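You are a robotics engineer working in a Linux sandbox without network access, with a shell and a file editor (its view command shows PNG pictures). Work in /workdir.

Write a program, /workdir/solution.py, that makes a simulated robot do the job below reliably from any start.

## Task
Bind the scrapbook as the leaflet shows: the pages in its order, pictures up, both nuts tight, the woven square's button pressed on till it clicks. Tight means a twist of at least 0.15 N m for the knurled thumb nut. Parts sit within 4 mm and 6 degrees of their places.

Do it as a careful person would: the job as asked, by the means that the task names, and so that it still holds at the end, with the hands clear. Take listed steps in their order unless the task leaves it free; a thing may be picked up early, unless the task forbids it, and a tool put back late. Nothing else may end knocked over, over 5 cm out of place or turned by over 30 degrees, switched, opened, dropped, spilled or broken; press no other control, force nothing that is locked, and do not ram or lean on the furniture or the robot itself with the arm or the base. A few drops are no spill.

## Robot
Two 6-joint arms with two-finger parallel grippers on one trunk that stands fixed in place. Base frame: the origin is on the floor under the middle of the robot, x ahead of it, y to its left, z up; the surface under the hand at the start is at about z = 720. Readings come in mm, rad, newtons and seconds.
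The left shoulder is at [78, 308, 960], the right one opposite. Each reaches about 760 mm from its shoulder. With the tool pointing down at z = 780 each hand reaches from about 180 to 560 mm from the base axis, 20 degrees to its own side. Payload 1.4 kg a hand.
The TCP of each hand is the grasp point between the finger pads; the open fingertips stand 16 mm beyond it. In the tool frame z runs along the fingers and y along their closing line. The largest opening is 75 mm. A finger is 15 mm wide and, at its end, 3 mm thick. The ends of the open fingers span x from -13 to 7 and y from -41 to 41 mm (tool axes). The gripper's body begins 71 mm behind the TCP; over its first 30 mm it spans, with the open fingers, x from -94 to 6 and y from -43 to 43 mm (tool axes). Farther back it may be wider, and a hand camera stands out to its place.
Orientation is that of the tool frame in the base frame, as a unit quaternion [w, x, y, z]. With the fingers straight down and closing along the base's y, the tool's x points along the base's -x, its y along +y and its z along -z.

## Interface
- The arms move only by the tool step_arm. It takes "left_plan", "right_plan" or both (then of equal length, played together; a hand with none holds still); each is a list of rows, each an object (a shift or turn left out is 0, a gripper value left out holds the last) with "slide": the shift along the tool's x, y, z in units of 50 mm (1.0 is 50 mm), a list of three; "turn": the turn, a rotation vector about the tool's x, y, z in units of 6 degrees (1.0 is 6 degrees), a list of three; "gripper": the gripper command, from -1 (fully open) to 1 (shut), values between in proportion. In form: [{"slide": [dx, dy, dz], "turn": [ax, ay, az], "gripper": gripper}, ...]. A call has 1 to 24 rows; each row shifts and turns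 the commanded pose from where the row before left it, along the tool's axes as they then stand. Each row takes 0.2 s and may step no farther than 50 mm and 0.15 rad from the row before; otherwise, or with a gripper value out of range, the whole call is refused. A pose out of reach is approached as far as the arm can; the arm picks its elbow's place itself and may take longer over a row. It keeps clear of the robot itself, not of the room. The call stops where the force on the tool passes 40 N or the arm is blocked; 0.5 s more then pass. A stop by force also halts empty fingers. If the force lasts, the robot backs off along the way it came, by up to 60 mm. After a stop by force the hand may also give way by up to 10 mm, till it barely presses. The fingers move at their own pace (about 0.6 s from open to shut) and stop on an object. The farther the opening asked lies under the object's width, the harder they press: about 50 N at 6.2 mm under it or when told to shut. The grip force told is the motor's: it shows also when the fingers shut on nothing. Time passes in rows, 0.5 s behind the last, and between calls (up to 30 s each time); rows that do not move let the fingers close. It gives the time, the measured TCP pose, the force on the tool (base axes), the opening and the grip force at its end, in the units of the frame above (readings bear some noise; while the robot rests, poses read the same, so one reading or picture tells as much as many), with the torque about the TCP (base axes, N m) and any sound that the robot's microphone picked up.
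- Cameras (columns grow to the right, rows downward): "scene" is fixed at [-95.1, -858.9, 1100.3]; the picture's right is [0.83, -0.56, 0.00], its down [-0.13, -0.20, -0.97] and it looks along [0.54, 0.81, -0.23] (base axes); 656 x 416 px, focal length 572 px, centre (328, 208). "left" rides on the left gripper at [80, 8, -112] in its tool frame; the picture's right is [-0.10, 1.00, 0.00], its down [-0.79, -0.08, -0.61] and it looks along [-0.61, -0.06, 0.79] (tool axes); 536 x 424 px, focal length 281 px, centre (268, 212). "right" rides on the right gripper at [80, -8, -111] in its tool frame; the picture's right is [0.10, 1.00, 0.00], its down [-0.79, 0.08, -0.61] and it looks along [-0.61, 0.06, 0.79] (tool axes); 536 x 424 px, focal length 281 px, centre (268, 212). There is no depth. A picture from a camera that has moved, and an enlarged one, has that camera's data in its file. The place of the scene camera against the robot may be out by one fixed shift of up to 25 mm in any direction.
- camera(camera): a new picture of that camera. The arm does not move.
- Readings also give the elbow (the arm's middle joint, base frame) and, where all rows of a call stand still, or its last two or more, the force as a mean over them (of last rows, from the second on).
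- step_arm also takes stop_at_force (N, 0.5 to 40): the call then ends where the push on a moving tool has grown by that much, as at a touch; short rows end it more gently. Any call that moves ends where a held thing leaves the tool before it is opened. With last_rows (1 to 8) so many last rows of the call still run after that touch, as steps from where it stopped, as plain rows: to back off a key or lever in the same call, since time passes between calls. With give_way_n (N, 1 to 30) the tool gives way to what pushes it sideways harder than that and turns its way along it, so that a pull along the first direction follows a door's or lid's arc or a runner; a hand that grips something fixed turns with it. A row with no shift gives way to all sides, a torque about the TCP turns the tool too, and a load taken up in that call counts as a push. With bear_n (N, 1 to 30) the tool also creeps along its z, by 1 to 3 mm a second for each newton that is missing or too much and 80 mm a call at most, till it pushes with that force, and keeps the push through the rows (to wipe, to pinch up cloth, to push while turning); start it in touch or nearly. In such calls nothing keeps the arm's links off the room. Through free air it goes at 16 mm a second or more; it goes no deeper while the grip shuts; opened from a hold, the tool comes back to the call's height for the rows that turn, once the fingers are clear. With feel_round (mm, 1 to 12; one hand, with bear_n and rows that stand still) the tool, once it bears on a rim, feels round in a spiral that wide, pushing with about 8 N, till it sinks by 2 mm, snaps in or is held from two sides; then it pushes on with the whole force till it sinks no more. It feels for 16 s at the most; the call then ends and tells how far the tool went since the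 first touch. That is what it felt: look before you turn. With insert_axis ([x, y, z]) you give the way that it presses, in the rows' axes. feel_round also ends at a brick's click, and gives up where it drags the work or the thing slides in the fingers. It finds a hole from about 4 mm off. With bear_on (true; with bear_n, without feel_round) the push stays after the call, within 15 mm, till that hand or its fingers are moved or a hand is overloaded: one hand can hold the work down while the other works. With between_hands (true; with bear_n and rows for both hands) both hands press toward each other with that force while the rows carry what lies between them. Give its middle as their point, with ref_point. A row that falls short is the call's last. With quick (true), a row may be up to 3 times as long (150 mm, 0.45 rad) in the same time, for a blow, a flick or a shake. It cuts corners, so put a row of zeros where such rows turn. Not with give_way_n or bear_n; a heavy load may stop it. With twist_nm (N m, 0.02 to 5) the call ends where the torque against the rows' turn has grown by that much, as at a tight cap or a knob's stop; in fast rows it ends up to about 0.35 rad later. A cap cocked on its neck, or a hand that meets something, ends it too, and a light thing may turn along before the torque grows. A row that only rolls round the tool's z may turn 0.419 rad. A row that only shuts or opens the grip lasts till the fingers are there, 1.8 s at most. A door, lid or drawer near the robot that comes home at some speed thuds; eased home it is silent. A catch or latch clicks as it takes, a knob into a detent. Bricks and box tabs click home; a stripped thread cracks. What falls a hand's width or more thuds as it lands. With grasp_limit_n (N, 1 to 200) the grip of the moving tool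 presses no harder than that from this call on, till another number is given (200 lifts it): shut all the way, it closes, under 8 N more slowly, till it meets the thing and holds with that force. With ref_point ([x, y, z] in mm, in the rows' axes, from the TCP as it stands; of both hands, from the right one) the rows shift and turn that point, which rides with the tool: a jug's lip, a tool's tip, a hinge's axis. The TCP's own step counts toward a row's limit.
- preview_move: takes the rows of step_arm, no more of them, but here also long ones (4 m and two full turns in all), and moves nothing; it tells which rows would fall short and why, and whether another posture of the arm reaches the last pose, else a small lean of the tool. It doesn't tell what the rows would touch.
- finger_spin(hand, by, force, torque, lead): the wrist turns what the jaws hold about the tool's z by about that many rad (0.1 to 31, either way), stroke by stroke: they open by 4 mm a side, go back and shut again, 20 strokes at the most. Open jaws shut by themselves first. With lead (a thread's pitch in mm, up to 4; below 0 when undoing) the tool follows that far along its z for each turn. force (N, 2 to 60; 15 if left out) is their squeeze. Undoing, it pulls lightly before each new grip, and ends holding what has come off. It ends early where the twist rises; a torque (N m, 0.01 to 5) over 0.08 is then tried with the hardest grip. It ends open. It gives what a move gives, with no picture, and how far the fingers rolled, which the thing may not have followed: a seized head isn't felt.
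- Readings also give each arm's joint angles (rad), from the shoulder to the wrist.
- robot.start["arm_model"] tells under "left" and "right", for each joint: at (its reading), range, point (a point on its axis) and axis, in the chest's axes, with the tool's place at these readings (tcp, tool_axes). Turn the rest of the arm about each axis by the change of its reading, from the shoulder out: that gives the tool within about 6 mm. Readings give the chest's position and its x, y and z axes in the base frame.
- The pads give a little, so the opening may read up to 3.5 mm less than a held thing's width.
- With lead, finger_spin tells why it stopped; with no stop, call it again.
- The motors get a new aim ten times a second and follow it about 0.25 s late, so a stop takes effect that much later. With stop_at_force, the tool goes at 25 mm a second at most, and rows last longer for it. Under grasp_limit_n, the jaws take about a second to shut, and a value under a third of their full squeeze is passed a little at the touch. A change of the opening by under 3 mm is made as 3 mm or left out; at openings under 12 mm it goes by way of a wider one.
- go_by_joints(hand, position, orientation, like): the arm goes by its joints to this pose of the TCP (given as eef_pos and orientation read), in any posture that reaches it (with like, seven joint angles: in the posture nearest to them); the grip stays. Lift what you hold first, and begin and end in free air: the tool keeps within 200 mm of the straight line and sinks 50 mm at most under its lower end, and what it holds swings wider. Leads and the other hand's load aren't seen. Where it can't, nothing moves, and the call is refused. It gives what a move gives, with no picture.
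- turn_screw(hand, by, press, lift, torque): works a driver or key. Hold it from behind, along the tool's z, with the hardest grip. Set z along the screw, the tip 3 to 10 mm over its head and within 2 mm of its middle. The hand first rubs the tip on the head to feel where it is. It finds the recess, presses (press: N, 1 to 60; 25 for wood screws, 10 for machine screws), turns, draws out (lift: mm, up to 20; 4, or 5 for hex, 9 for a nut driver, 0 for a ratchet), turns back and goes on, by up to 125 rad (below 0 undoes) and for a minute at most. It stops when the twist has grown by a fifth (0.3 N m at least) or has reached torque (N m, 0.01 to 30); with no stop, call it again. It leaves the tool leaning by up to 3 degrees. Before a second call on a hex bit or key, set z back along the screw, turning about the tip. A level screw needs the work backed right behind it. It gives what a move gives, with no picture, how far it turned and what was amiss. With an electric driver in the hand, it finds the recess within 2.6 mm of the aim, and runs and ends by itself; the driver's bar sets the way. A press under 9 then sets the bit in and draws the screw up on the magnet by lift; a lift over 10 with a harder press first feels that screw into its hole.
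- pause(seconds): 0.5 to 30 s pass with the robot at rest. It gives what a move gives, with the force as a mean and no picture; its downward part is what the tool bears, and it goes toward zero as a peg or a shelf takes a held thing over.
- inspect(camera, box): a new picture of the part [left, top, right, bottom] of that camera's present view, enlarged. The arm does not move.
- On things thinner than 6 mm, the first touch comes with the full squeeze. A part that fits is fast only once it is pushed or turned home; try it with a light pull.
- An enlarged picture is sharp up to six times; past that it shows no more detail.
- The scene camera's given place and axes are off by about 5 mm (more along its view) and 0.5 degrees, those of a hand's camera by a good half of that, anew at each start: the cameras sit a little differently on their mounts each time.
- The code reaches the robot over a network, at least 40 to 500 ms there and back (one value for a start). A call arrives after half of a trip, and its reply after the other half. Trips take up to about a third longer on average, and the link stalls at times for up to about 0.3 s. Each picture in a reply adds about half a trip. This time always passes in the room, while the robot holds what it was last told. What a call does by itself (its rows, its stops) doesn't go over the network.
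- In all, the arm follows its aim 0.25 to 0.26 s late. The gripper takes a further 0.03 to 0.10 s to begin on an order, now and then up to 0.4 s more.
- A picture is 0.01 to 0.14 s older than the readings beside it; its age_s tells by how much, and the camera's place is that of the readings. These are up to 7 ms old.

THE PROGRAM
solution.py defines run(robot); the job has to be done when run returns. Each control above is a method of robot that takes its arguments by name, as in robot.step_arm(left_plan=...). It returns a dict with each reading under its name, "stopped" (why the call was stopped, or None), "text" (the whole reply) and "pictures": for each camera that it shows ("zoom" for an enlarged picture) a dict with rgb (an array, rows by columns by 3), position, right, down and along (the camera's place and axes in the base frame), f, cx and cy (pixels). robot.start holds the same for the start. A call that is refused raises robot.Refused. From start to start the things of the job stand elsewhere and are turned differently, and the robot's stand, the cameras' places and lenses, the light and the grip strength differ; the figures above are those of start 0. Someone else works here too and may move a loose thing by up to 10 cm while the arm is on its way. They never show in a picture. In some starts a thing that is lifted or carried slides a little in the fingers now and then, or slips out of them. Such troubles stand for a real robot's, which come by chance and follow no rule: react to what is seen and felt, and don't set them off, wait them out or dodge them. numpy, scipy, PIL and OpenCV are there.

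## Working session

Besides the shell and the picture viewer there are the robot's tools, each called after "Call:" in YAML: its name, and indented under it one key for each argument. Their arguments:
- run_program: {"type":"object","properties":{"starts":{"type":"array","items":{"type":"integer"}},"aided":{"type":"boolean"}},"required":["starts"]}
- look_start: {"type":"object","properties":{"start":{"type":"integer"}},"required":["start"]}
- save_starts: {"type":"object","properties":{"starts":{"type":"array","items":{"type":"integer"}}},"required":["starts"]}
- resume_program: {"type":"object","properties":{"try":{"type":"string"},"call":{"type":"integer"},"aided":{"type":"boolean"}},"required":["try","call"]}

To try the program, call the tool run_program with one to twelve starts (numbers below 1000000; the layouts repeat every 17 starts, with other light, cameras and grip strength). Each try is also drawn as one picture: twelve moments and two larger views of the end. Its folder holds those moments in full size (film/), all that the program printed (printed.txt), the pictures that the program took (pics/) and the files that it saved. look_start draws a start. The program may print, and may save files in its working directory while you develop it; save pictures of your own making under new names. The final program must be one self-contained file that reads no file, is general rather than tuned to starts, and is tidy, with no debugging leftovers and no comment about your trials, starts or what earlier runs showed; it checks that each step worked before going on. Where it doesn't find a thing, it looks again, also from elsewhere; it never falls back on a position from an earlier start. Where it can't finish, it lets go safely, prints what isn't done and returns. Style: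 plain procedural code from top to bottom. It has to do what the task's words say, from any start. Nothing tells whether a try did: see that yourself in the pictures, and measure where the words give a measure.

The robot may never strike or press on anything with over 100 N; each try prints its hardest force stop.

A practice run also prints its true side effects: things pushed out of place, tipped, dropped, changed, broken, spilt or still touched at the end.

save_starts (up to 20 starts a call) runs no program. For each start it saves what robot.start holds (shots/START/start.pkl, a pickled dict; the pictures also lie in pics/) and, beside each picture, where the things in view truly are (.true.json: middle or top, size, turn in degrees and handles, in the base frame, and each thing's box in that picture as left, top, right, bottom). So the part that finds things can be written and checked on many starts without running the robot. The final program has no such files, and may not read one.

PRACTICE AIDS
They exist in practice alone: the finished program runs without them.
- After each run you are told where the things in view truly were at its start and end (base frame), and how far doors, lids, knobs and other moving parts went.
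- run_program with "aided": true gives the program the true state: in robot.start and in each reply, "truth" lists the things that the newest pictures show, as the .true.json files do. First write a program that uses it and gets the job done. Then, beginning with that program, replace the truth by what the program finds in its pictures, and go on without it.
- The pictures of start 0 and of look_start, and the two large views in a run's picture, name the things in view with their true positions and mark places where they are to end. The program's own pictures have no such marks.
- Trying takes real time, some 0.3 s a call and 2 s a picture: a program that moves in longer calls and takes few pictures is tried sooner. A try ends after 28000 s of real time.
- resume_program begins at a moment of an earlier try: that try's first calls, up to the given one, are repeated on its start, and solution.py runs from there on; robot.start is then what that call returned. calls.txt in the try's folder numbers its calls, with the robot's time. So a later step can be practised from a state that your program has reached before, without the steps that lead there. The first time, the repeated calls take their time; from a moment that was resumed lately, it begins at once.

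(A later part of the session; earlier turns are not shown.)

```bash
cd /workdir/src && cat s1_core.py s2_plan.py
```

```text
"""Binds the scrapbook: pages and spacers, front cover, two nuts, woven square, button.

Lengths are in mm. Poses are 4 x 4 matrices in the base frame unless named otherwise. The book's frame
lies in the middle of the back cover's upper face, with y toward the spine and z up.
"""
from itertools import product
from types import SimpleNamespace

import cv2
import numpy as np
from numpy.linalg import inv, norm
from scipy.optimize import least_squares
from scipy.spatial.transform import Rotation

HANDS = ("left", "right")
OTHER = {"left": "right", "right": "left"}
JOINTS = [0, 1, 3, 4, 5, 6]
DOWN = np.diag([-1.0, 1.0, -1.0, 1.0])
FULL_OPENING = 75.0
FRICTION = np.array([0.005, 0.014, 0.007, 0.005, 0.009, 0.007])  # rad that a moving joint trails its aim
LEVER = np.array([450.0, 450.0, 350.0, 250.0, 200.0, 100.0])  # mm at the tool for a rad at the joint
STIFFNESS = np.array([80.0, 80.0, 80.0, 10.0, 10.0, 10.0])  # N m for a rad between a joint and its aim
STRAIGHT_ELBOW = 0.24

world = SimpleNamespace()


# ---------------------------------------------------------------- geometry

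def shift(x=0.0, y=0.0, z=0.0):
    pose = np.eye(4)
    pose[:3, 3] = x, y, z
    return pose


def step(vector):
    """The pose of a shift (mm) and a rotation vector (rad)."""
    pose = shift(*vector[:3])
    pose[:3, :3] = cv2.Rodrigues(np.array(vector[3:], float))[0]
    return pose


def turn(x=0.0, y=0.0, z=0.0):
    """The pose of a rotation vector in degrees."""
    return step([0, 0, 0, *np.radians([x, y, z])])


def gap(start, end):
    """The shift and the rotation vector, in base axes, that lead from one pose to another."""
    return np.r_[end[:3, 3] - start[:3, 3], Rotation.from_matrix(end[:3, :3] @ start[:3, :3].T).as_rotvec()]


def moved(pose, vector):
    """A pose after a shift and a turn about its own origin, both in base axes."""
    result = step(vector) @ pose
    result[:3, 3] = pose[:3, 3] + vector[:3]
    return result


def about(pose, pivot, rotation):
    """A pose after a rotation, in base axes, about one of its own points."""
    result = rotation @ pose
    result[:3, 3] += placed(pose, pivot) - placed(result, pivot)
    return result


def placed(pose, points):
    return np.asarray(points, float) @ pose[:3, :3].T + pose[:3, 3]


def heading(pose):
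    return np.degrees(np.arctan2(pose[1, 0], pose[0, 0]))


# ---------------------------------------------------------------- kinematics

def read_tool(hand):
    w, x, y, z = world.reading[hand + "_orientation"]
    pose = shift(*world.reading[hand + "_eef_pos"])
    pose[:3, :3] = Rotation.from_quat([x, y, z, w]).as_matrix()
    return pose


def read_camera(picture):
    pose = shift(*picture["position"])
    axes = np.column_stack([picture["right"], picture["down"], picture["along"]])
    pose[:3, :3] = Rotation.from_matrix(axes).as_matrix()
    return pose


def make_arm(hand):
    model = world.robot.start["arm_model"][hand]
    chest = np.array(world.robot.start["chest position"])
    axes = np.array(model["axis"])[JOINTS]
    tool = shift(*(chest + model["tcp"]))
    tool[:3, :3] = Rotation.from_matrix(np.array(model["tool_axes"]).T).as_matrix()
    at = np.array(model["at"])[JOINTS]
    return SimpleNamespace(
        at=at, limits=np.array(model["range"])[JOINTS], axes=axes / norm(axes, axis=1)[:, None],
        points=chest + np.array(model["point"])[JOINTS], tool=tool,
        mount=inv(tool) @ read_camera(world.robot.start["pictures"][hand]),
        base=np.eye(4), offsets=np.zeros(6), give=np.zeros(3), lens=np.eye(4),
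        aim=at.copy(), way=np.zeros(6), sag=np.zeros(6), friction=FRICTION.copy(),
        opening=FULL_OPENING, held=None, load=None, grasped=0.0, balance=np.ones(3))


def chain(hand, angles):
    """The tool's pose, and a point and the direction of each joint's axis."""
    arm = world.arms[hand]
    pose, link = arm.base, np.eye(4)
    points, axes = np.empty((6, 3)), np.empty((6, 3))
    for i in range(6):
        points[i] = pose[:3, :3] @ arm.points[i] + pose[:3, 3]
        axes[i] = pose[:3, :3] @ arm.axes[i]
        link[:3, :3] = cv2.Rodrigues(arm.axes[i] * (angles[i] - arm.at[i]))[0]
        link[:3, 3] = arm.points[i] - link[:3, :3] @ arm.points[i]
        pose = pose @ link
    return pose @ arm.tool, points, axes


def tool_at(hand, angles):
    return chain(hand, angles)[0]


def jacobian(hand, angles):
    pose, points, axes = chain(hand, angles)
    return pose, np.vstack([np.cross(axes, pose[:3, 3] - points).T, axes.T])


def solve(hand, pose, seed=None, nearest=False):
    """The joint angles that bring the tool to a pose; out of reach the nearest ones, or None."""
    arm = world.arms[hand]
    if seed is None:
        toward = placed(pose, [-44, 0, -166]) - arm.points[0]
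        seed = [np.arctan2(toward[1], toward[0]) * arm.axes[0, 2], 0.7, 1.6, 0.5, 1.57, 0.0]
    angles, weight = np.array(seed, float), np.array([1, 1, 1, 200, 200, 200.0])
    for _ in range(30):
        now, slope = jacobian(hand, angles)
        error, slope = gap(now, pose) * weight, slope * weight[:, None]
        if norm(error) < 0.02:
            return angles
        change = np.linalg.solve(slope.T @ slope + 20 * np.eye(6), slope.T @ error)
        angles = angles + change * min(1, 0.5 / np.abs(change).max())
        angles[2] = max(angles[2], STRAIGHT_ELBOW + 0.1)
    return angles if nearest else None


def joint_errors(hand, angles):
    """How far the joints truly stand from their readings: fixed offsets, and give under the arm's weight."""
    arm = world.arms[hand]
    pose, points, axes = chain(hand, angles)
    masses = np.array([(points[1] + points[2]) / 2, (points[2] + points[3]) / 2, placed(pose, [-44, 0, -150])])
    moments = [np.cross(masses[i:] - points[i + 1], [0, 0, -0.012]).sum(0) @ axes[i + 1] for i in range(3)]
    return arm.offsets + np.r_[0, arm.give * moments, 0, 0]


def motor_angles(hand):
    return solve(hand, world.arms[hand].base @ read_tool(hand), np.array(world.reading[hand + "_joint angles"])[JOINTS], True)


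def joints(hand):
    """The true joint angles now."""
    angles = motor_angles(hand)
    return angles + joint_errors(hand, angles)


def tool(hand):
    """The true pose of the tool now."""
    return tool_at(hand, joints(hand))


def as_read(hand, angles):
    """The readings at which the joints truly stand at these angles."""
    return angles - joint_errors(hand, angles - joint_errors(hand, angles))


# ---------------------------------------------------------------- moving

def heed(reply):
    """Keeps the readings of a reply, and any sound that it tells of."""
    world.reading = reply
    world.sounds += str(reply.get("heard", ""))


def aim_here(hand):
    """Makes the present pose the commanded one, from which later rows count."""
    reading = world.reading
    world.arms[hand].aim, world.arms[hand].sag = motor_angles(hand), np.zeros(6)
    try:
        heed(world.robot.go_by_joints(hand=hand, position=reading[hand + "_eef_pos"],
                                      orientation=reading[hand + "_orientation"], like=reading[hand + "_joint angles"]))
    except world.robot.Refused:
        pass


def send(hand, aims, opening=None, **options):
    """Plays motor aims as rows. False if the robot stopped the move."""
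    arm = world.arms[hand]
    rows, reached = [], []
    before = arm.aim
    for aim in np.clip(aims, arm.limits[:, 0] + 0.015, arm.limits[:, 1] - 0.015):
        size = gap(tool_at(hand, before), tool_at(hand, aim))
        parts = int(max(norm(size[:3]) / 45, norm(size[3:]) / 0.135)) + 1
        for part in np.linspace(before, aim, parts + 1)[1:]:
            change = gap(np.eye(4), inv(tool_at(hand, before)) @ tool_at(hand, part))
            rows.append({"slide": list(change[:3] / 50), "turn": list(np.degrees(change[3:]) / 6)})
            reached.append(part)
            before = part
    if opening is not None:
        rows[0]["gripper"] = 1 - 2 * opening / FULL_OPENING
        arm.opening = opening
    for first in range(0, len(rows), 24):
        heed(world.robot.step_arm(**{hand + "_plan": rows[first:first + 24]}, **options))
        if world.reading.get("heard"): note("heard", world.reading["heard"])
        if world.reading["stopped"]:
            note("stopped:", world.reading["stopped"])
            for name in HANDS:
                world.arms[name].aim = motor_angles(name)
            return False
        if any("out of reach" in name for name in world.reading):
            note("out of reach", [v for k, v in world.reading.items() if "out of reach" in k])
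            aim_here(hand)
            return False
        arm.aim = reached[first:first + 24][-1]
    return True


def follow(hand, path, force=(0, 0, 0), **options):
    """Runs through true joint angles, bearing with `force` on what the tool meets.

    A moving joint's aim leads it by what friction holds it back.
    """
    arm = world.arms[hand]
    aims, before, arm.way = [], joints(hand), np.zeros(6)
    for angles in path:
        moving = np.abs(angles - before) * LEVER > 0.25
        arm.way = np.where(moving, np.sign(angles - before), arm.way)
        before = np.where(moving, angles, before)
        bearing = np.array(force) @ jacobian(hand, before)[1][:3] / 1000 / STIFFNESS
        aims.append(as_read(hand, before) + arm.sag + arm.way * arm.friction + bearing)
    return send(hand, aims, **options)


def settle(hand, angles, within, rounds=4):
    """Nudges the joints in free air till the tool is within so many mm of their pose, and learns their friction."""
    arm = world.arms[hand]
    for left in range(rounds, -1, -1):
        now = joints(hand)
        error = np.clip(angles - now, -0.01, 0.01) * np.abs(arm.way)
        arm.friction = np.clip(arm.friction + 0.15 * arm.way * error, 0.4 * FRICTION, 2 * FRICTION)
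        arm.sag = np.clip(arm.sag + 0.25 * error, -0.012, 0.012)
        miss = gap(tool_at(hand, now), tool_at(hand, angles))
        if max(norm(miss[:3]), 100 * norm(miss[3:])) < within or not left or not follow(hand, [angles]):
            return


def eased(count):
    """Shares of a way, one a row, that start and end gently."""
    share = np.arange(1, count + 1) / count
    return 0.35 * share + 0.65 * (1 - np.cos(np.pi * share)) / 2


def line(hand, start, pose, pace):
    """Joint angles along the straight way from the angles `start` to a pose, or None."""
    begin = tool_at(hand, start)
    way = gap(begin, pose)
    path = [start]
    for share in eased(int(max(norm(way[:3]), 250 * norm(way[3:])) / pace) + 1):
        path.append(solve(hand, moved(begin, way * share), path[-1]))
        if path[-1] is None:
            return None
    return path[1:]


def glide(hand, pose, pace=12.0, within=None, **options):
    """Moves the tool straight to a pose, by about `pace` mm a row."""
    path = line(hand, joints(hand), pose, pace)
    if path is None or not follow(hand, path, **options):
        return False
    if within:
        settle(hand, path[-1], within)
    return True


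def grip(hand, opening, force=200):
    """Moves the fingers alone and gives the opening that they come to."""
    send(hand, [world.arms[hand].aim] * 3, opening, grasp_limit_n=force)
    return width(hand)


def width(hand):
    return world.reading[hand + "_grip_width"]


# ---------------------------------------------------------------- keeping clear

FINGER = np.array([(x, radius, z, radius) for z, radius, places in (
    (14.3, 1.7, (-1.3, 2, 5.3)), (10, 2.3, (-5, 0, 4.7)), (3, 3, (-11, -4, 4)), (-8, 4.5, (-21, -9, 2)),
    (-24, 7.5, (-35, -17, 0)), (-42, 11, (-51, -27, -4)), (-62, 14, (-68, -46, -26, -6))) for x in places])
PALM = np.array([(x, y, -84, 18) for x in (-84, -58, -32, -6) for y in (-32, 0, 32)]
                + [(-44, 0, z, 33) for z in (-112, -140, -166)] + [(15, 0, -125, 12), (45, 0, -125, 12)])


def hand_spheres(hand, opening):
    """Spheres (x, y, z, radius) that stand for the gripper and its camera, in the tool frame."""
    finger = FINGER + [0, opening / 2, 0, 0]
    camera = [*placed(world.arms[hand].mount, [0, 0, -12]), 22]
    return np.vstack([finger, finger * [1, -1, 1, 1], PALM, camera])


def arm_spheres(hand, angles, opening=None, load=None):
    """Spheres that stand for an arm and for the points `load` that it carries."""
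    pose, points, _ = chain(hand, angles)
    spheres = hand_spheres(hand, world.arms[hand].opening if opening is None else opening)
    if load is not None:
        spheres = np.vstack([spheres, np.c_[load, np.zeros(len(load))]])
    spheres[:, :3] = placed(pose, spheres[:, :3])
    wrist = placed(pose, [-44, 0, -166])
    motor = np.c_[wrist + np.outer([0.6, 1.2], points[4] - wrist), [34, 34]]
    links = np.vstack([np.linspace(points[3], points[2], 7), np.linspace(points[2], points[1], 5)[1:3]])
    return np.vstack([spheres, motor, np.c_[links, np.r_[40, np.full(8, 46)]]])


def put_box(name, pose, low, high):
    """Notes an obstacle that spans low to high in the frame `pose`."""
    low, high = np.array(low, float), np.array(high, float)
    world.boxes[name] = (pose @ shift(*(low + high) / 2), (high - low) / 2)


def box_distances(points, skip=()):
    """How far each point lies from the nearest obstacle."""
    boxes = [box for name, box in world.boxes.items() if name not in skip]
    poses, halves = np.array([box[0] for box in boxes]), np.array([box[1] for box in boxes])
    beyond = np.abs((points[None] - poses[:, None, :3, 3]) @ poses[:, :3, :3]) - halves[:, None]
    return (norm(np.maximum(beyond, 0), axis=2) + np.minimum(beyond.max(2), 0)).min(0)


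def room(spheres, skip=()):
    return (box_distances(spheres[:, :3], skip) - spheres[:, 3]).min()


def apart(spheres, others):
    """How much farther two arms are apart than they need to be."""
    return (norm(spheres[:, None, :3] - others[None, :, :3], axis=2) - spheres[:, 3:] - others[:, 3]).min() - 18


def spheres_now(hand):
    return arm_spheres(hand, joints(hand), load=world.arms[hand].load)


def ease(hand, angles):
    """1 for a posture well inside the joints' limits and the arm's reach, below 0 for one that won't do."""
    limits, read = world.arms[hand].limits, as_read(hand, angles)
    margin = min((read - limits[:, 0]).min(), (limits[:, 1] - read).min())
    return min(1.0, (margin - 0.05) / 0.15, (read[2] - 0.42) / 0.7)


def comfort(hand, pose):
    """The ease of the posture for a pose of the tool."""
    angles = solve(hand, pose)
    return -1 if angles is None else ease(hand, angles)


def within_reach(hand, pose, pivot=(0, 0, 0), least=0.25):
    """A pose of the tool, leaned about one of its points as little as the arm's reach asks for."""
    for lean in np.r_[np.arange(0, 3, 0.25), np.arange(3, 20)]:
        leaned = about(pose, pivot, turn(y=-lean))
        if comfort(hand, leaned) > least:
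            return leaned
    return pose


def parked(hand):
    side = 1 if hand == "left" else -1
    return solve(hand, shift(270, 400 * side, 990) @ turn(z=25 * side) @ turn(y=-10) @ DOWN)


def legs(hand, stops, pace):
    """Rows of joint angles through the stops, about `pace` mm apart."""
    path = []
    for start, end in zip(stops, stops[1:]):
        size = gap(tool_at(hand, start), tool_at(hand, end))
        length = max(norm(size[:3]), 280 * norm(size[3:]), 0.6 * (np.abs(end - start) * LEVER).max())
        path += [start + (end - start) * share for share in eased(int(length / pace) + 1)]
    return path


def route(hand, goal, others):
    """Stops on a clear way to these joint angles, and by how much it lacks room."""
    arm, start = world.arms[hand], joints(hand)

    def clear(angles):
        spheres = arm_spheres(hand, angles, load=arm.load)
        return min(room(spheres), apart(spheres, others) + 15)

    def raised(angles, rise, draw):
        change = np.array([0, -rise - draw, 1.6 * draw, rise - 0.6 * draw, 0, 0])
        return np.clip(angles + change, arm.limits[:, 0] + 0.1, arm.limits[:, 1] - 0.1)

    ends = [(tool_at(hand, angles), clear(angles) - 1) for angles in (start, goal)]
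    lifts = [(0.12, 0), (0.25, 0), (0.1, 0.25), (0.4, 0), (0.3, 0.3), (0.2, 0.55)]
    ways = [[start, goal]]
    for lift in lifts:
        up, down = raised(start, *lift), raised(goal, *lift)
        ways += [[start, up, goal], [start, down, goal], [start, up, down, goal]]
    ways += [[start, raised(start, *lift), parked(hand), raised(goal, *lift), goal] for lift in lifts]
    best = None
    for stops in ways:
        lack = 0
        for angles in legs(hand, stops, 18):
            here = tool_at(hand, angles)
            need = min([world.margin] + [free + 0.2 * norm(gap(end, here)[:3]) for end, free in ends])
            lack = max(lack, need - clear(angles))
            if best and lack > best[1]:
                break
        if not best or lack < best[1]:
            best = stops, lack
        if lack <= 0:
            break
    return best


def travel(hand, goal, opening=None, within=None):
    """Takes an arm to these joint angles on a clear way; the other arm makes room if it has to."""
    if goal is None:
        return False
    arm = world.arms[hand]
    make_room(hand, goal)
    if within or arm.load is not None:
        aim_here(hand)
    if opening is not None and opening < arm.opening:
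        grip(hand, opening)
    stops, lack = route(hand, goal, spheres_now(OTHER[hand]))
    if lack > 3 and route(hand, goal, arm_spheres(OTHER[hand], parked(OTHER[hand])))[1] < lack - 3:
        park(OTHER[hand])
        stops, lack = route(hand, goal, spheres_now(OTHER[hand]))
    if lack > 0: note("lack", hand, lack)
    if lack > world.margin / 2 or not follow(hand, legs(hand, stops, 36 if arm.load is None else 22)):
        return False
    if opening is not None and opening > arm.opening:
        grip(hand, opening)
    if within:
        settle(hand, goal, within)
    return True


def park(hand):
    if np.abs(joints(hand) - parked(hand)).max() > 0.08:
        stops, _ = route(hand, parked(hand), spheres_now(OTHER[hand]))
        follow(hand, legs(hand, stops, 36 if world.arms[hand].load is None else 22))


def make_room(hand, angles):
    """Parks the other arm if it stands in the way of this posture."""
    if apart(arm_spheres(hand, angles, load=world.arms[hand].load), spheres_now(OTHER[hand])) < 0:
        park(OTHER[hand])


def viewpoints(hand, target, distances):
    """Postures from which a hand's camera has the target just above its fingertips, each with the camera's pose."""
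    arm = world.arms[hand]
    ray = np.array([0, -0.36, 1])
    toward = target - arm.points[0]
    azimuth = np.degrees(np.arctan2(toward[1], toward[0]))
    for yaw, pitch, lean, distance in product((0, -40, 40, -80, 80), (-12, 8, 28), (0, -22, 22, -42, 42), distances):
        pose = turn(z=azimuth) @ turn(x=lean) @ turn(y=-pitch) @ turn(z=yaw) @ DOWN
        pose[:3, 3] = target - placed(pose @ arm.mount, distance * ray / norm(ray))
        angles = solve(hand, pose)
        if angles is not None and ease(hand, angles) > 0.3:
            if room(arm_spheres(hand, angles, FULL_OPENING)) > world.margin:
                yield angles, pose @ arm.mount


def in_sight(camera, points, spheres):
    """The share of the points that a camera has in its picture, not hidden by any of the spheres."""
    eye, local = camera[:3, 3], placed(inv(camera), points)
    lengths = norm(points - eye, axis=1)
    along = (spheres[:, :3] - eye) @ ((points - eye) / lengths[:, None]).T
    beside = norm(spheres[:, :3] - eye, axis=1, keepdims=True) ** 2 - along ** 2
    hidden = ((beside < spheres[:, 3:] ** 2) & (along > spheres[:, 3:]) & (along < lengths)).any(0)
    return (~hidden & (np.abs(local[:, :2]) < local[:, 2:] * [0.88, 0.69]).all(1)).mean()


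def look(hand, points, offset, worker=np.zeros((0, 4))):
    """Brings a hand's camera as near as it can to `offset` from the points, with these in sight.

    It keeps clear of `worker`, the spheres of the other arm at its work.
    """
    views, target = [], (points.min(0) + points.max(0)) / 2
    for angles, camera in viewpoints(hand, target, norm(offset) * np.array([1, 1.25])):
        own = arm_spheres(hand, angles, FULL_OPENING)
        free = apart(own, worker) if len(worker) else np.inf
        if free > 20:
            unseen = 1 - in_sight(camera, points, np.vstack([own[:2 * len(FINGER)], worker]))
            cost = norm(camera[:3, 3] - target - offset) + 60 * (1 - ease(hand, angles)) + 600 * unseen
            views.append((cost + 3 * max(0, 55 - free), angles))
    return any(travel(hand, angles, FULL_OPENING) for _, angles in sorted(views, key=lambda view: view[0])[:4])
```

```bash
cd /workdir/src && cat s3_vision.py s4_calib.py s5_parts.py
```

```text
# ---------------------------------------------------------------- pictures

# hue and its tolerance in degrees, and the least saturation
COLOURS = {"teal": (180, 24, 0.3), "wood": (36, 13, 0.2), "brass": (42, 13, 0.45), "thread": (40, 16, 0.3),
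           "pink": (322, 35, 0.13), "red": (359, 13, 0.45), "orange": (26, 12, 0.42), "yellow": (49, 13, 0.35),
           "green": (118, 35, 0.25), "purple": (267, 25, 0.25)}


def likeness(rgb, colour):
    """From 0 to 1: how well white-balanced pixels fit a colour of the kit."""
    hue, saturation, value = np.moveaxis(cv2.cvtColor(np.float32(rgb), cv2.COLOR_RGB2HSV), -1, 0)
    lit = np.clip((value - 12) / 15, 0, 1)
    if colour == "grey":
        return lit * np.clip((0.24 - saturation) / 0.1, 0, 1)
    middle, tolerance, least = COLOURS[colour]
    off = np.abs((hue - middle + 180) % 360 - 180)
    return lit * np.clip(3 - 2.5 * off / tolerance, 0, 1) * np.clip(0.5 + (saturation - least) / 0.12, 0, 1)


def white_balance(rgb):
    """Gains that make the room's greys grey."""
    pixels, gains = rgb[::4, ::4].reshape(-1, 3).astype(float), np.ones(3)
    pixels = pixels[(pixels.min(1) > 40) & (pixels.max(1) < 235)]
    for spread in (0.35, 0.2, 0.12):
        even = pixels * gains
        greys = pixels[np.ptp(even, axis=1) < spread * even.max(1)]
        if len(greys) > 100:
            gains = 1 / np.median(greys / greys.mean(1, keepdims=True), axis=0)
    return gains


def true_camera(hand, read):
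    """The true pose of a hand's camera at these joint readings."""
    arm = world.arms[hand]
    return tool_at(hand, read + joint_errors(hand, read)) @ arm.mount @ arm.lens


def take(hand, around=None):
    """A picture of a hand's camera: all that it sees, or enlarged to the points `around`."""
    arm, angles = world.arms[hand], motor_angles(hand)
    if around is None:
        shot = world.robot.camera(camera=hand)["pictures"][hand]
        arm.balance = white_balance(shot["rgb"])
    else:
        whole = world.robot.start["pictures"][hand]
        size = np.array(whole["rgb"].shape[1::-1])
        lens = SimpleNamespace(pose=true_camera(hand, angles), f=whole["f"], centre=[whole["cx"], whole["cy"]])
        pixels = project(lens, around)
        span = size * np.clip((np.ptp(pixels, axis=0) / size).max(), 1 / 5, 1)
        corner = np.clip((pixels.min(0) + pixels.max(0) - span) / 2, 0, size - span)
        box = [int(edge) for edge in (*corner, *(corner + span))]
        shot = world.robot.inspect(camera=hand, box=box)["pictures"]["zoom"]
    read = solve(hand, arm.base @ read_camera(shot) @ inv(arm.mount), angles, True)
    picture = SimpleNamespace(hand=hand, read=read, pose=true_camera(hand, read), f=shot["f"],
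                              centre=[shot["cx"], shot["cy"]], rgb=np.float32(shot["rgb"] * arm.balance))
    picture.open = unhidden(picture)
    return picture


def project(picture, points):
    local = (points - picture.pose[:3, 3]) @ picture.pose[:3, :3]
    return picture.f * local[..., :2] / np.maximum(local[..., 2:], 1) + picture.centre


def on_plane(picture, pixels, height):
    """The points at this height that pixels show."""
    rays = np.c_[(pixels - np.array(picture.centre)) / picture.f, np.ones(len(pixels))] @ picture.pose[:3, :3].T
    return picture.pose[:3, 3] + rays * (height - picture.pose[2, 3]) / np.minimum(rays[:, 2:], -0.05)


def pixels_at(image, places):
    """An image's values at a table of places; nought outside it."""
    places = np.float32(np.clip(places - 0.5, -9, 9999))
    return cv2.remap(image, places[..., 0], places[..., 1], cv2.INTER_LINEAR)


def unhidden(picture):
    """1 where the robot doesn't hide the view."""
    mask = np.ones(picture.rgb.shape[:2], np.float32)
    for hand in HANDS:
        spheres = arm_spheres(hand, joints(hand), width(hand))
        fingers = spheres[:2 * len(FINGER)].reshape(2, -1, 4)
        for group in [*fingers, *spheres[2 * len(FINGER):, None]]:
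            depth = (group[:, :3] - picture.pose[:3, 3]) @ picture.pose[:3, 2]
            if (depth > group[:, 3] + 15).all():
                ring = circle(1, 10) @ picture.pose[:3, :2].T
                rim = project(picture, group[:, None, :3] + group[:, None, 3:] * ring).reshape(-1, 2)
                cv2.fillConvexPoly(mask, cv2.convexHull(np.int32(np.clip(rim, -3e4, 3e4))), 0)
    return mask


# ---------------------------------------------------------------- shapes and their fit to pictures

def circle(radius, count):
    angles = (np.arange(count) + 0.5) * 2 * np.pi / count
    return radius * np.c_[np.cos(angles), np.sin(angles)]


def edge(colour, points, normals, top, bottom):
    """Points along the rim of a flat part between two heights, with the directions that lead out of the part."""
    count = len(points)
    return SimpleNamespace(colour=colour, points=np.c_[points, np.full(count, top)],
                           normals=np.c_[normals, np.zeros(count)], depth=top - bottom, radii=None)


def rod(colour, diameter, top, bottom, middle):
    """The two flanks of an upright rod."""
    heights = np.repeat(np.arange(bottom, top, 0.75), 2)
    return SimpleNamespace(colour=colour, points=np.c_[np.tile(middle, (len(heights), 1)), heights],
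                           radii=np.resize([diameter / 2, -diameter / 2], len(heights)))


def portion(part, keep):
    """Those points of a rim for which keep(x, y) holds."""
    chosen = keep(*part.points[:, :2].T)
    return SimpleNamespace(**{**vars(part), "points": part.points[chosen], "normals": part.normals[chosen]})


def oblong(colour, size, top, bottom, middle=(0, 0), corner=2.0, spacing=3.0):
    points, normals = [], []
    for axis, side in product((0, 1), (-1, 1)):
        reach = size[1 - axis] / 2 - corner
        for along in np.linspace(-reach, reach, int(2 * reach / spacing) + 2):
            points.append(np.roll([side * size[axis] / 2, along], axis) + middle)
            normals.append(np.roll([side, 0], axis))
    return edge(colour, points, normals, top, bottom)


def disc(colour, diameter, top, bottom, middle=(0, 0), count=48):
    """The rim of a disc or, with a diameter below nought, of a hole."""
    return edge(colour, circle(diameter / 2, count) + middle, circle(1, count), top, bottom)


def outline(part, pose, eye):
    """The points of a part that bound it as seen from `eye`, and the ways across that outline."""
    points, up = placed(pose, part.points), pose[:3, 2]
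    if part.radii is not None:
        across = np.cross(points - eye, up) * part.radii[:, None]
        across /= norm(across, axis=1, keepdims=True)
        return points + across * np.abs(part.radii)[:, None], across
    normals = part.normals @ pose[:3, :3].T
    across = np.cross(points - eye, np.cross(up, normals))
    across *= np.sign((across * normals).sum(1, keepdims=True) + 1e-9) / norm(across, axis=1, keepdims=True)
    return points - np.outer(across @ up < 0, up) * part.depth, across


def profiles(part, pose, picture, reach):
    """How clearly a picture shows a part's outline, up to `reach` mm beside each point of it that may be seen.

    Gives the points, the ways across the outline, the offsets along these ways and a table of clearness.
    """
    points, across = outline(part, pose, picture.pose[:3, 3])
    rays = points - picture.pose[:3, 3]
    pixel = max(np.median(rays @ picture.pose[:3, 2]), 40) / picture.f
    half = int(reach / pixel) + 6
    spots = points[:, None] + across[:, None] * (np.arange(-half, half + 1) * pixel)[:, None]
    along = pixel * np.cross(across, rays / norm(rays, axis=1, keepdims=True))[:, None]
    profile = np.mean([pixels_at(picture.rgb, project(picture, spots + side * along)) for side in (-1.3, 0, 1.3)], axis=0)
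    profile = cv2.blur(profile, (2, 1), anchor=(0, 0))[:, :-1]
    seen = pixels_at(picture.open, project(picture, spots))[:, :-1] > 0.9
    slope = norm(np.diff(profile, axis=1), axis=2) / (profile[:, 1:].max(2) + profile[:, :-1].max(2) + 40)
    clear = slope[:, 3:-3] * seen[:, 1:-6] * seen[:, 6:-1]
    if part.colour in COLOURS:
        like = cv2.blur(likeness(profile, part.colour), (3, 1))
        clear *= like[:, 1:-6] * (1 - 0.85 * like[:, 6:-1])
    keep = seen[:, half - 3] & seen[:, half + 2]
    return points[keep], across[keep], np.arange(4 - half, half - 3) * pixel, clear[keep], slope[keep]


def trace(part, pose, picture, reach):
    """For each point of a part's outline: the point, the way across, where along it the outline shows, how clearly."""
    points, across, offsets, clear, slope = profiles(part, pose, picture, reach)
    pixel = offsets[1] - offsets[0]
    best = (clear * np.exp(-0.5 * (offsets / (reach + 2 * pixel)) ** 2)).argmax(1)
    rows = np.arange(len(best))
    near = slope[rows[:, None], best[:, None] + 3 + np.arange(-2, 3)] ** 2 + 1e-12
    found = offsets[best] + pixel * (near @ np.arange(-2, 3)) / near.sum(1)
    return points, across, found, np.clip(clear[rows, best] / 0.03, 0, 1)


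def line_up(shape, pose, picture, reach):
    """The pose shifted across the view, by up to `reach` mm, to where the whole outline shows best."""
    ray = placed(pose, shape[0].points.mean(0)) - picture.pose[:3, 3]
    steps = np.array(list(product(np.linspace(-reach, reach, 61), repeat=2)))
    shifts = steps[norm(steps, axis=1) <= reach] @ np.linalg.svd(ray[None])[2][1:]
    scores = np.zeros(len(shifts))
    for part in shape:
        _, across, offsets, clear, _ = profiles(part, pose, picture, reach + 1)
        if len(clear):
            pixel = offsets[1] - offsets[0]
            clear = cv2.GaussianBlur(np.float32(clear / (clear + 0.03)), (0, 1), max(0.3, reach / 20) / pixel)
            columns = np.clip(np.rint((across @ shifts.T - offsets[0]) / pixel).astype(int), 0, len(offsets) - 1)
            scores += np.take_along_axis(clear, columns, 1).sum(0)
    return shift(*shifts[scores.argmax()]) @ pose


def fit(shape, pose, pictures, spread, reach):
    """Fits a shape's pose to its outline in the pictures.

    `spread` tells how far the pose may be off in each of its own six directions (mm, degrees). Gives the pose and
    the share of the outline that bears it out.
    """
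    weights = 1 / np.r_[spread[:3], np.radians(spread[3:])] ** 2
    guess = pose
    for reach in np.geomspace(reach, 0.8, 5):
        traces = [trace(part, pose, picture, reach) for part in shape for picture in pictures]
        points, across, found, clear = (np.concatenate(column) for column in zip(*traces))
        slopes = np.c_[across @ pose[:3, :3], np.cross(points - pose[:3, 3], across) @ pose[:3, :3]]
        away, change = gap(np.eye(4), inv(guess) @ pose), np.zeros(6)
        for scale in np.geomspace(reach, reach / 4, 5):
            trust = 4 * clear / (1 + ((found - slopes @ change) / scale) ** 2) ** 2
            change = np.linalg.solve(slopes.T * trust @ slopes + np.diag(weights),
                                     slopes.T * trust @ found - weights * away)
        pose = pose @ step(change)
    return pose, ((clear > 0.3) & (np.abs(found - slopes @ change) < 0.6)).sum() / (len(found) + 15)


def grid(origin, xs, ys, yaws=(0,), pose=np.eye(4)):
    """Poses of a part that stands like `pose`, shifted and turned in the frame `origin`."""
    turned = np.array([turn(z=yaw) @ pose for yaw in yaws])
    poses = np.tile(turned, (len(xs) * len(ys), 1, 1))
    poses[:, :2, 3] += np.repeat(list(product(xs, ys)), len(yaws), axis=0)
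    return origin @ poses


def scan(shape, poses, picture, inset=1.5):
    """From 0 to 1 for each pose: how well the picture shows the shape there."""
    rgb, shape = cv2.blur(picture.rgb, (2, 2)), [part for part in shape if part.colour]
    colours = {part.colour for part in shape}
    layers = {colour: np.dstack([rgb, likeness(rgb, colour)]) for colour in colours}
    scores = np.zeros(len(poses))
    middles = project(picture, placed(np.eye(4), poses[:, :3, :3] @ shape[0].points.mean(0) + poses[:, :3, 3]))
    in_view = np.flatnonzero((np.abs(middles - np.array(rgb.shape[1::-1]) / 2) < np.array(rgb.shape[1::-1]) / 2 + 30).all(1))
    for chosen in np.array_split(in_view, len(in_view) // 20000 + 1) if len(in_view) else []:
        total, seen, count = 0, 0, 0
        for part in shape:
            every = slice(None, None, max(1, len(part.points) // 20))
            points, normals = part.points[every], inset * part.normals[every]
            places = [project(picture, spots @ poses[chosen, :3, :3].swapaxes(1, 2) + poses[chosen, None, :3, 3])
                      for spots in (points - normals, points + normals, points + normals - [0, 0, part.depth])]
            inner, *outers = (pixels_at(layers[part.colour], spots) for spots in places)
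            contrast = np.max([np.clip(12 * norm(inner[..., :3] - outer[..., :3], axis=2)
                                       / (inner[..., :3].max(2) + outer[..., :3].max(2) + 40), 0, 1)
                               * (1 - 0.7 * outer[..., 3] * (part.colour != "grey")) for outer in outers], axis=0)
            visible = pixels_at(picture.open, places[0]) * pixels_at(picture.open, places[1])
            total, seen, count = total + (inner[..., 3] * contrast * visible).sum(1), seen + visible.sum(1), count + len(points)
        scores[chosen] = total / np.maximum(seen, 0.75 * count)
    return scores


def peaks(poses, scores, least, spacing=12):
    """The best poses that lie apart from each other, with their scores."""
    found = []
    for index in np.argsort(-scores)[:np.count_nonzero(scores > least)]:
        if all(norm(poses[index, :3, 3] - pose[:3, 3]) > spacing for pose, _ in found):
            found.append((poses[index], scores[index]))
    return found

# ---------------------------------------------------------------- the book and the arms' errors

TABLE = 720.0
BOOK_HEIGHT = 18.0
HOLES = [(-28, 0), (28, 0)]
SPINE = shift(y=52.2)  # midway between the posts, in the book's frame
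TIP = 37.8
RACK_TOP = 7.0
LEAFLET = shift(154, 0, -BOOK_HEIGHT) @ turn(y=26)  # its foot in the book's frame, with z up its face
BACK_COVER = oblong("teal", (96, 133), 0, -2.8, corner=16)
BOOK = [BACK_COVER, oblong("wood", (110.2, 147.2), -4.7, -17.3, corner=23),
        portion(oblong("wood", (110.2, 147.2), 0.85, -17.3, spacing=2), lambda x, y: (abs(x) > 39) & (abs(y) > 57.5)),
        *(rod("thread", 5, 36.5, 28.5, np.add(hole, SPINE[:2, 3])) for hole in HOLES)]


def sight_book(picture):
    """Where a picture shows the bare back cover, or None."""
    mask = np.uint8(likeness(cv2.blur(picture.rgb, (3, 3)), "teal") > 0.5)
    best = None
    for contour in cv2.findContours(mask, cv2.RETR_EXTERNAL, cv2.CHAIN_APPROX_NONE)[0]:
        if cv2.contourArea(contour) < 1200:
            continue
        points = np.float32(on_plane(picture, contour[:, 0] + 0.5, TABLE + BOOK_HEIGHT)[:, :2])
        middle, size, yaw = cv2.minAreaRect(points)
        if size[0] > size[1]:
            size, yaw = size[::-1], yaw + 90
        inside = cv2.drawContours(np.zeros_like(mask), [contour], 0, 1, -1) > 0
        if np.abs(np.log(np.divide(size, (96, 133)))).max() > 0.3 or mask[inside].mean() < 0.93:
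            continue
        pose = shift(*middle, TABLE + BOOK_HEIGHT) @ turn(z=(yaw + 90) % 180 - 90)
        pose, _ = fit([BACK_COVER], pose, [picture], (30, 30, 30, 6, 6, 6), 14)
        pose, share = fit([BACK_COVER], pose, [picture], (30, 30, 30, 6, 6, 6), 3)
        rim = project(picture, placed(pose, BACK_COVER.points + 2.5 * BACK_COVER.normals - [0, 0, 3]))[None]
        if share > 0.6 and likeness(pixels_at(picture.rgb, rim), "wood").mean() > 0.4 and (not best or share > best[1]):
            best = pose, share
    return best and best[0]


def note_furniture():
    """Notes what stands round the jig."""
    foot = world.book @ shift(z=-BOOK_HEIGHT)
    put_box("jig", foot, (-56, -75, 0), (56, 75, 19))
    for post in HOLES:
        put_box(post, world.book @ SPINE @ shift(*post), (-3, -3, 0), (3, 3, 40))
    put_box("rack", foot, (-120, -283, 0), (128, -167, 25))
    put_box("pages", foot, (-105, -275, 0), (115, -175, 150))
    put_box("spacer stand", foot, (2, 109, 0), (78, 321, 14))
    put_box("square's plate", foot, (-110, 245, 0), (-40, 315, 3))
    put_box("square stand", foot, (-104, 251, 0), (-46, 309, 19))
    put_box("leaflet", world.book @ LEAFLET, (-6, -220, 0), (190, world.leaflet_end + 8, 300))
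    put_box("other kit", foot, (-200, -700, 0), (400, -345, 140))


def calibrate(sightings):
    """Finds the arms' errors and the book's pose that agree with all sightings of the book."""
    usual = np.repeat([0.04, 0.04, 0.003, 2.5, 0.006, 4, 0.01], 3)

    def misses(values):
        world.book = shift(*values[42:44], TABLE + BOOK_HEIGHT) @ turn(z=values[44])
        for hand, errors in zip(HANDS, values[:42].reshape(2, -1) * usual):
            arm = world.arms[hand]
            arm.offsets, arm.give, arm.lens = errors[:6], errors[6:9] + [0, 0, 0.004], step(errors[9:15])
            arm.base = shift(*arm.points[0]) @ step(errors[15:]) @ shift(*-arm.points[0])
        gaps = [gap(world.book, true_camera(hand, read) @ seen) for hand, read, seen in sightings]
        return np.r_[(gaps / np.array([0.7, 0.7, 0.7, 0.004, 0.004, 0.003])).ravel(), values[:42]]

    first = np.r_[world.errors, world.book[:2, 3], heading(world.book)]
    values = least_squares(misses, first, loss="soft_l1", f_scale=2, xtol=1e-4, ftol=1e-4).x
    world.errors, world.misses = values[:42], misses(values)[:-42].reshape(-1, 6)
    note_furniture()


def find_book():
    """Looks over the table from high up till a hand's camera shows the back cover."""
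    for x, y in ((400, 60), (400, -120), (500, 60), (500, -120), (330, 250), (330, -300)):
        hand = "left" if y > 0 else "right"
        base = world.arms[hand].points[0]
        azimuth = np.degrees(np.arctan2(y - base[1], x - base[0]))
        pose = shift(x, y, TABLE) @ turn(z=azimuth) @ shift(-130, 0, 270) @ turn(y=-12) @ DOWN
        angles = solve(hand, pose)
        if angles is not None and ease(hand, angles) > 0 and travel(hand, angles, FULL_OPENING):
            book = sight_book(take(hand))
            if book is not None:
                world.book = shift(*book[:2, 3], TABLE + BOOK_HEIGHT) @ turn(z=heading(book))
                note_furniture()
                return True
    return False


def learn_arms():
    """Looks at the back cover in many postures of each arm, to learn how far the arms' readings are off."""
    sightings = []
    for hand in HANDS:
        park(OTHER[hand])
        tried, count = [], 0
        for margin, distances, wanted in ((55, (300,), 2), (25, (220, 290, 380), 9)):
            world.margin = margin
            views = [angles for angles, camera in viewpoints(hand, world.book[:3, 3], distances)
                     if camera[2, 3] - world.book[2, 3] > 0.68 * norm(gap(camera, world.book)[:3])]
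            while views and count < wanted:
                views.sort(key=lambda angles: min([norm((angles - other) * np.sqrt(LEVER)) for other in tried] or [-norm(angles[4:] - [1.57, 0])]))
                tried.append(views.pop())
                if not travel(hand, tried[-1], FULL_OPENING):
                    continue
                book = sight_book(take(hand))
                if book is None or norm(gap(book, world.book)[:3]) > 90:
                    continue
                close = take(hand, placed(book, 1.25 * BACK_COVER.points))
                book, share = fit(BOOK, book, [close], (15, 15, 15, 4, 4, 4), 2.5)
                if share > 0.6:
                    sightings.append((hand, close.read, inv(close.pose) @ book))
                    count += 1
                    calibrate(sightings)
        if count < 5:
            return False
    world.margin = 14
    return True


def find_leaflet_end():
    """Finds where the white leaflet ends on the left, since things may lie close beside it."""
    ys = np.arange(120, 290)
    face = placed(world.book @ LEAFLET, [[(0, y, z) for y in ys] for z in range(4, 30, 3)])
    for offset in ((-130, 0, 230), (-90, 90, 230)):
        if look("left", face[::8, ::24].reshape(-1, 3), np.array(offset)):
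            picture = take("left")
            places = project(picture, face)
            light = np.log(pixels_at(picture.rgb, places).min(2).max(0) + 10)
            light[pixels_at(picture.open, places).min(0) < 1] = np.nan
            fall = np.nan_to_num(np.convolve(light, np.repeat([-1, 1], 8) / 8, "valid"))
            note("leaflet", fall.max(), ys[8 + fall.argmax()], np.isnan(light).mean())
            if fall.max() > 0.3:
                world.leaflet_end = ys[8 + fall.argmax()]
                return note_furniture()


def begin(robot):
    world.robot, world.reading, world.boxes, world.margin = robot, robot.start, {}, 30
    world.errors, world.sounds, world.leaflet_end = np.zeros(42), "", 255
    world.stack, world.cover, world.nuts = 1.5, None, 0
    world.arms = {hand: make_arm(hand) for hand in HANDS}
    for hand in HANDS:
        aim_here(hand)
    put_box("table", np.eye(4), (150, -900, 600), (1000, 900, TABLE))
    put_box("loose things", np.eye(4), (150, -900, 600), (1000, 900, TABLE + 20))
    put_box("platform", np.eye(4), (-60, -400, 780), (182, 400, 862))
    put_box("pages", np.eye(4), (200, -700, TABLE), (800, 100, 870))


# ---------------------------------------------------------------- the parts and where to look for them

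# A part's frame lies on its underside, midway between its holes or in its middle, with the book's axes once bound.
PAGES = ("red", "orange", "yellow", "green", "purple")
FORE_EDGE = -114.4
UPRIGHT = turn(z=90) @ turn(x=-90)  # how pages stand in the rack: holes down, picture toward the robot


def holes(colour, top):
    return [disc(colour, -6.6, top, 0, hole, 24) for hole in HOLES]


def page_shape(colour):
    tab = 36 - 18 * PAGES.index(colour)
    block = oblong(colour, (66.2, 79.7), 2, 5, (0, -64))
    block.normals *= -1
    return [portion(oblong(colour, (90, 125.1), 2, 0, (0, FORE_EDGE + 62.55)),
                    lambda x, y: (y > FORE_EDGE + 1) | (abs(x - tab) > 10)),
            portion(oblong(colour, (16, 18), 2, 0, (tab, FORE_EDGE - 9), 3, 2), lambda x, y: y < FORE_EDGE - 1),
            block, *holes(colour, 2)]


SHAPES = {
    **{colour: page_shape(colour) for colour in PAGES},
    "cover": [oblong("teal", (96, 133), 3, 0, (0, -SPINE[1, 3])), *holes("teal", 3)],
    "spacer": [oblong("grey", (90, 16), 3, 0, spacing=2), oblong(None, (90, 16), 3, 3, spacing=2),
               *(disc("grey", -6.6, 3, 3, hole, 32) for hole in HOLES)],
    "nut": [disc("brass", 25, 12, 3, count=20), disc("brass", -5.4, 12, 12, count=12),
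            disc(None, 25, 12, 3), disc(None, 25, 12, 12), disc(None, -5.4, 12, 12, count=40)],
    "square": [oblong("pink", (10.4, 10.4), 3, 3, (10.4 * i, 10.4 * j), 1.5, 4)
               for i, j in product(range(-2, 3), repeat=2) if (i + j) % 2 == 0 and (i or j)],
    "button": [disc("wood", 24.4, 9.1, 0), disc(None, 24.4, 9.1, 9.1, count=24)]}


def points_of(shape):
    return np.vstack([part.points for part in shape])


def around(shape, pose, border=8.0):
    """The corners of a box round a shape."""
    points = points_of(shape)
    return placed(pose, list(product(*zip(points.min(0) - border, points.max(0) + border))))


def find_in_rack(kind):
    """The pose of a page or of the front cover in the rack, or None."""
    shape = [portion(part, lambda x, y: y < -90) for part in SHAPES[kind][:2]] if kind in PAGES else SHAPES[kind][:1]
    poses = grid(world.book @ shift(z=-1), np.arange(-140, 150, 1.5), np.arange(-245, -204, 2), pose=UPRIGHT)
    views = [(-10, (-150, 0, 230)), (60, (-150, 0, 230)), (-80, (-150, 0, 230)), (0, (-110, -90, 230))]
    for x, offset in views if kind in PAGES else [(110, (-220, 0, 150)), *views]:
        if not look("right", placed(world.book, [[x, -270, 110], [x, -180, 110]]), np.array(offset)):
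            continue
        for pose, score in peaks(poses, scan(shape, poses, take("right")), 0.4)[:2]:
            close = take("right", around(shape, pose))
            pose, share = fit(shape, pose, [close], (5, 1.5, 5, 2, 2, 1), 4)
            note(kind, "score %.2f share %.2f" % (score, share), (inv(world.book) @ pose)[:3, 3])
            if share > 0.45:
                return pose
    return None


def find_lying(kind, poses, places, least):
    """The pose of a part that lies in one of the poses, looked for over these places of the table; or None."""
    shape = SHAPES[kind]
    for x, y in places:
        ring = placed(world.book @ shift(x, y), np.c_[circle(50, 8), np.zeros(8)])
        hands = sorted(HANDS, key=lambda hand: norm(world.arms[hand].points[1] - ring.mean(0)))
        hand = next((hand for hand in hands if look(hand, ring, np.array([-40, 0, 260]))), None)
        if hand is None:
            continue
        for pose, score in peaks(poses, scan(shape, poses, take(hand)), 0.5)[:4]:
            close = take(hand, around(shape, pose, 15))
            pose, share = fit(shape, line_up(shape, pose, close, 5), [close], (5, 5, 1.5, 0.5, 0.5, 5), 2)
            note(kind, "score %.2f share %.2f" % (score, share), gap(world.book, pose) * [1, 1, 1, 57, 57, 57])
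            if share > least:
                return pose
    return None


def find_loose(kind):
    """The pose of a nut or of the button on the bare table, or None."""
    poses = grid(world.book @ shift(z=-BOOK_HEIGHT), np.arange(-270, 350, 2), np.arange(-270, 370, 2))
    poses = poses[box_distances(poses[:, :3, 3] + [0, 0, 10], ("table", "loose things")) > 6]
    places = ((-105, -30), (105, -50), (-105, 130), (110, 130), (-100, 290), (150, 290), (260, 300), (0, -125), (-180, -130))
    return find_lying(kind, poses, places, 0.72)
```

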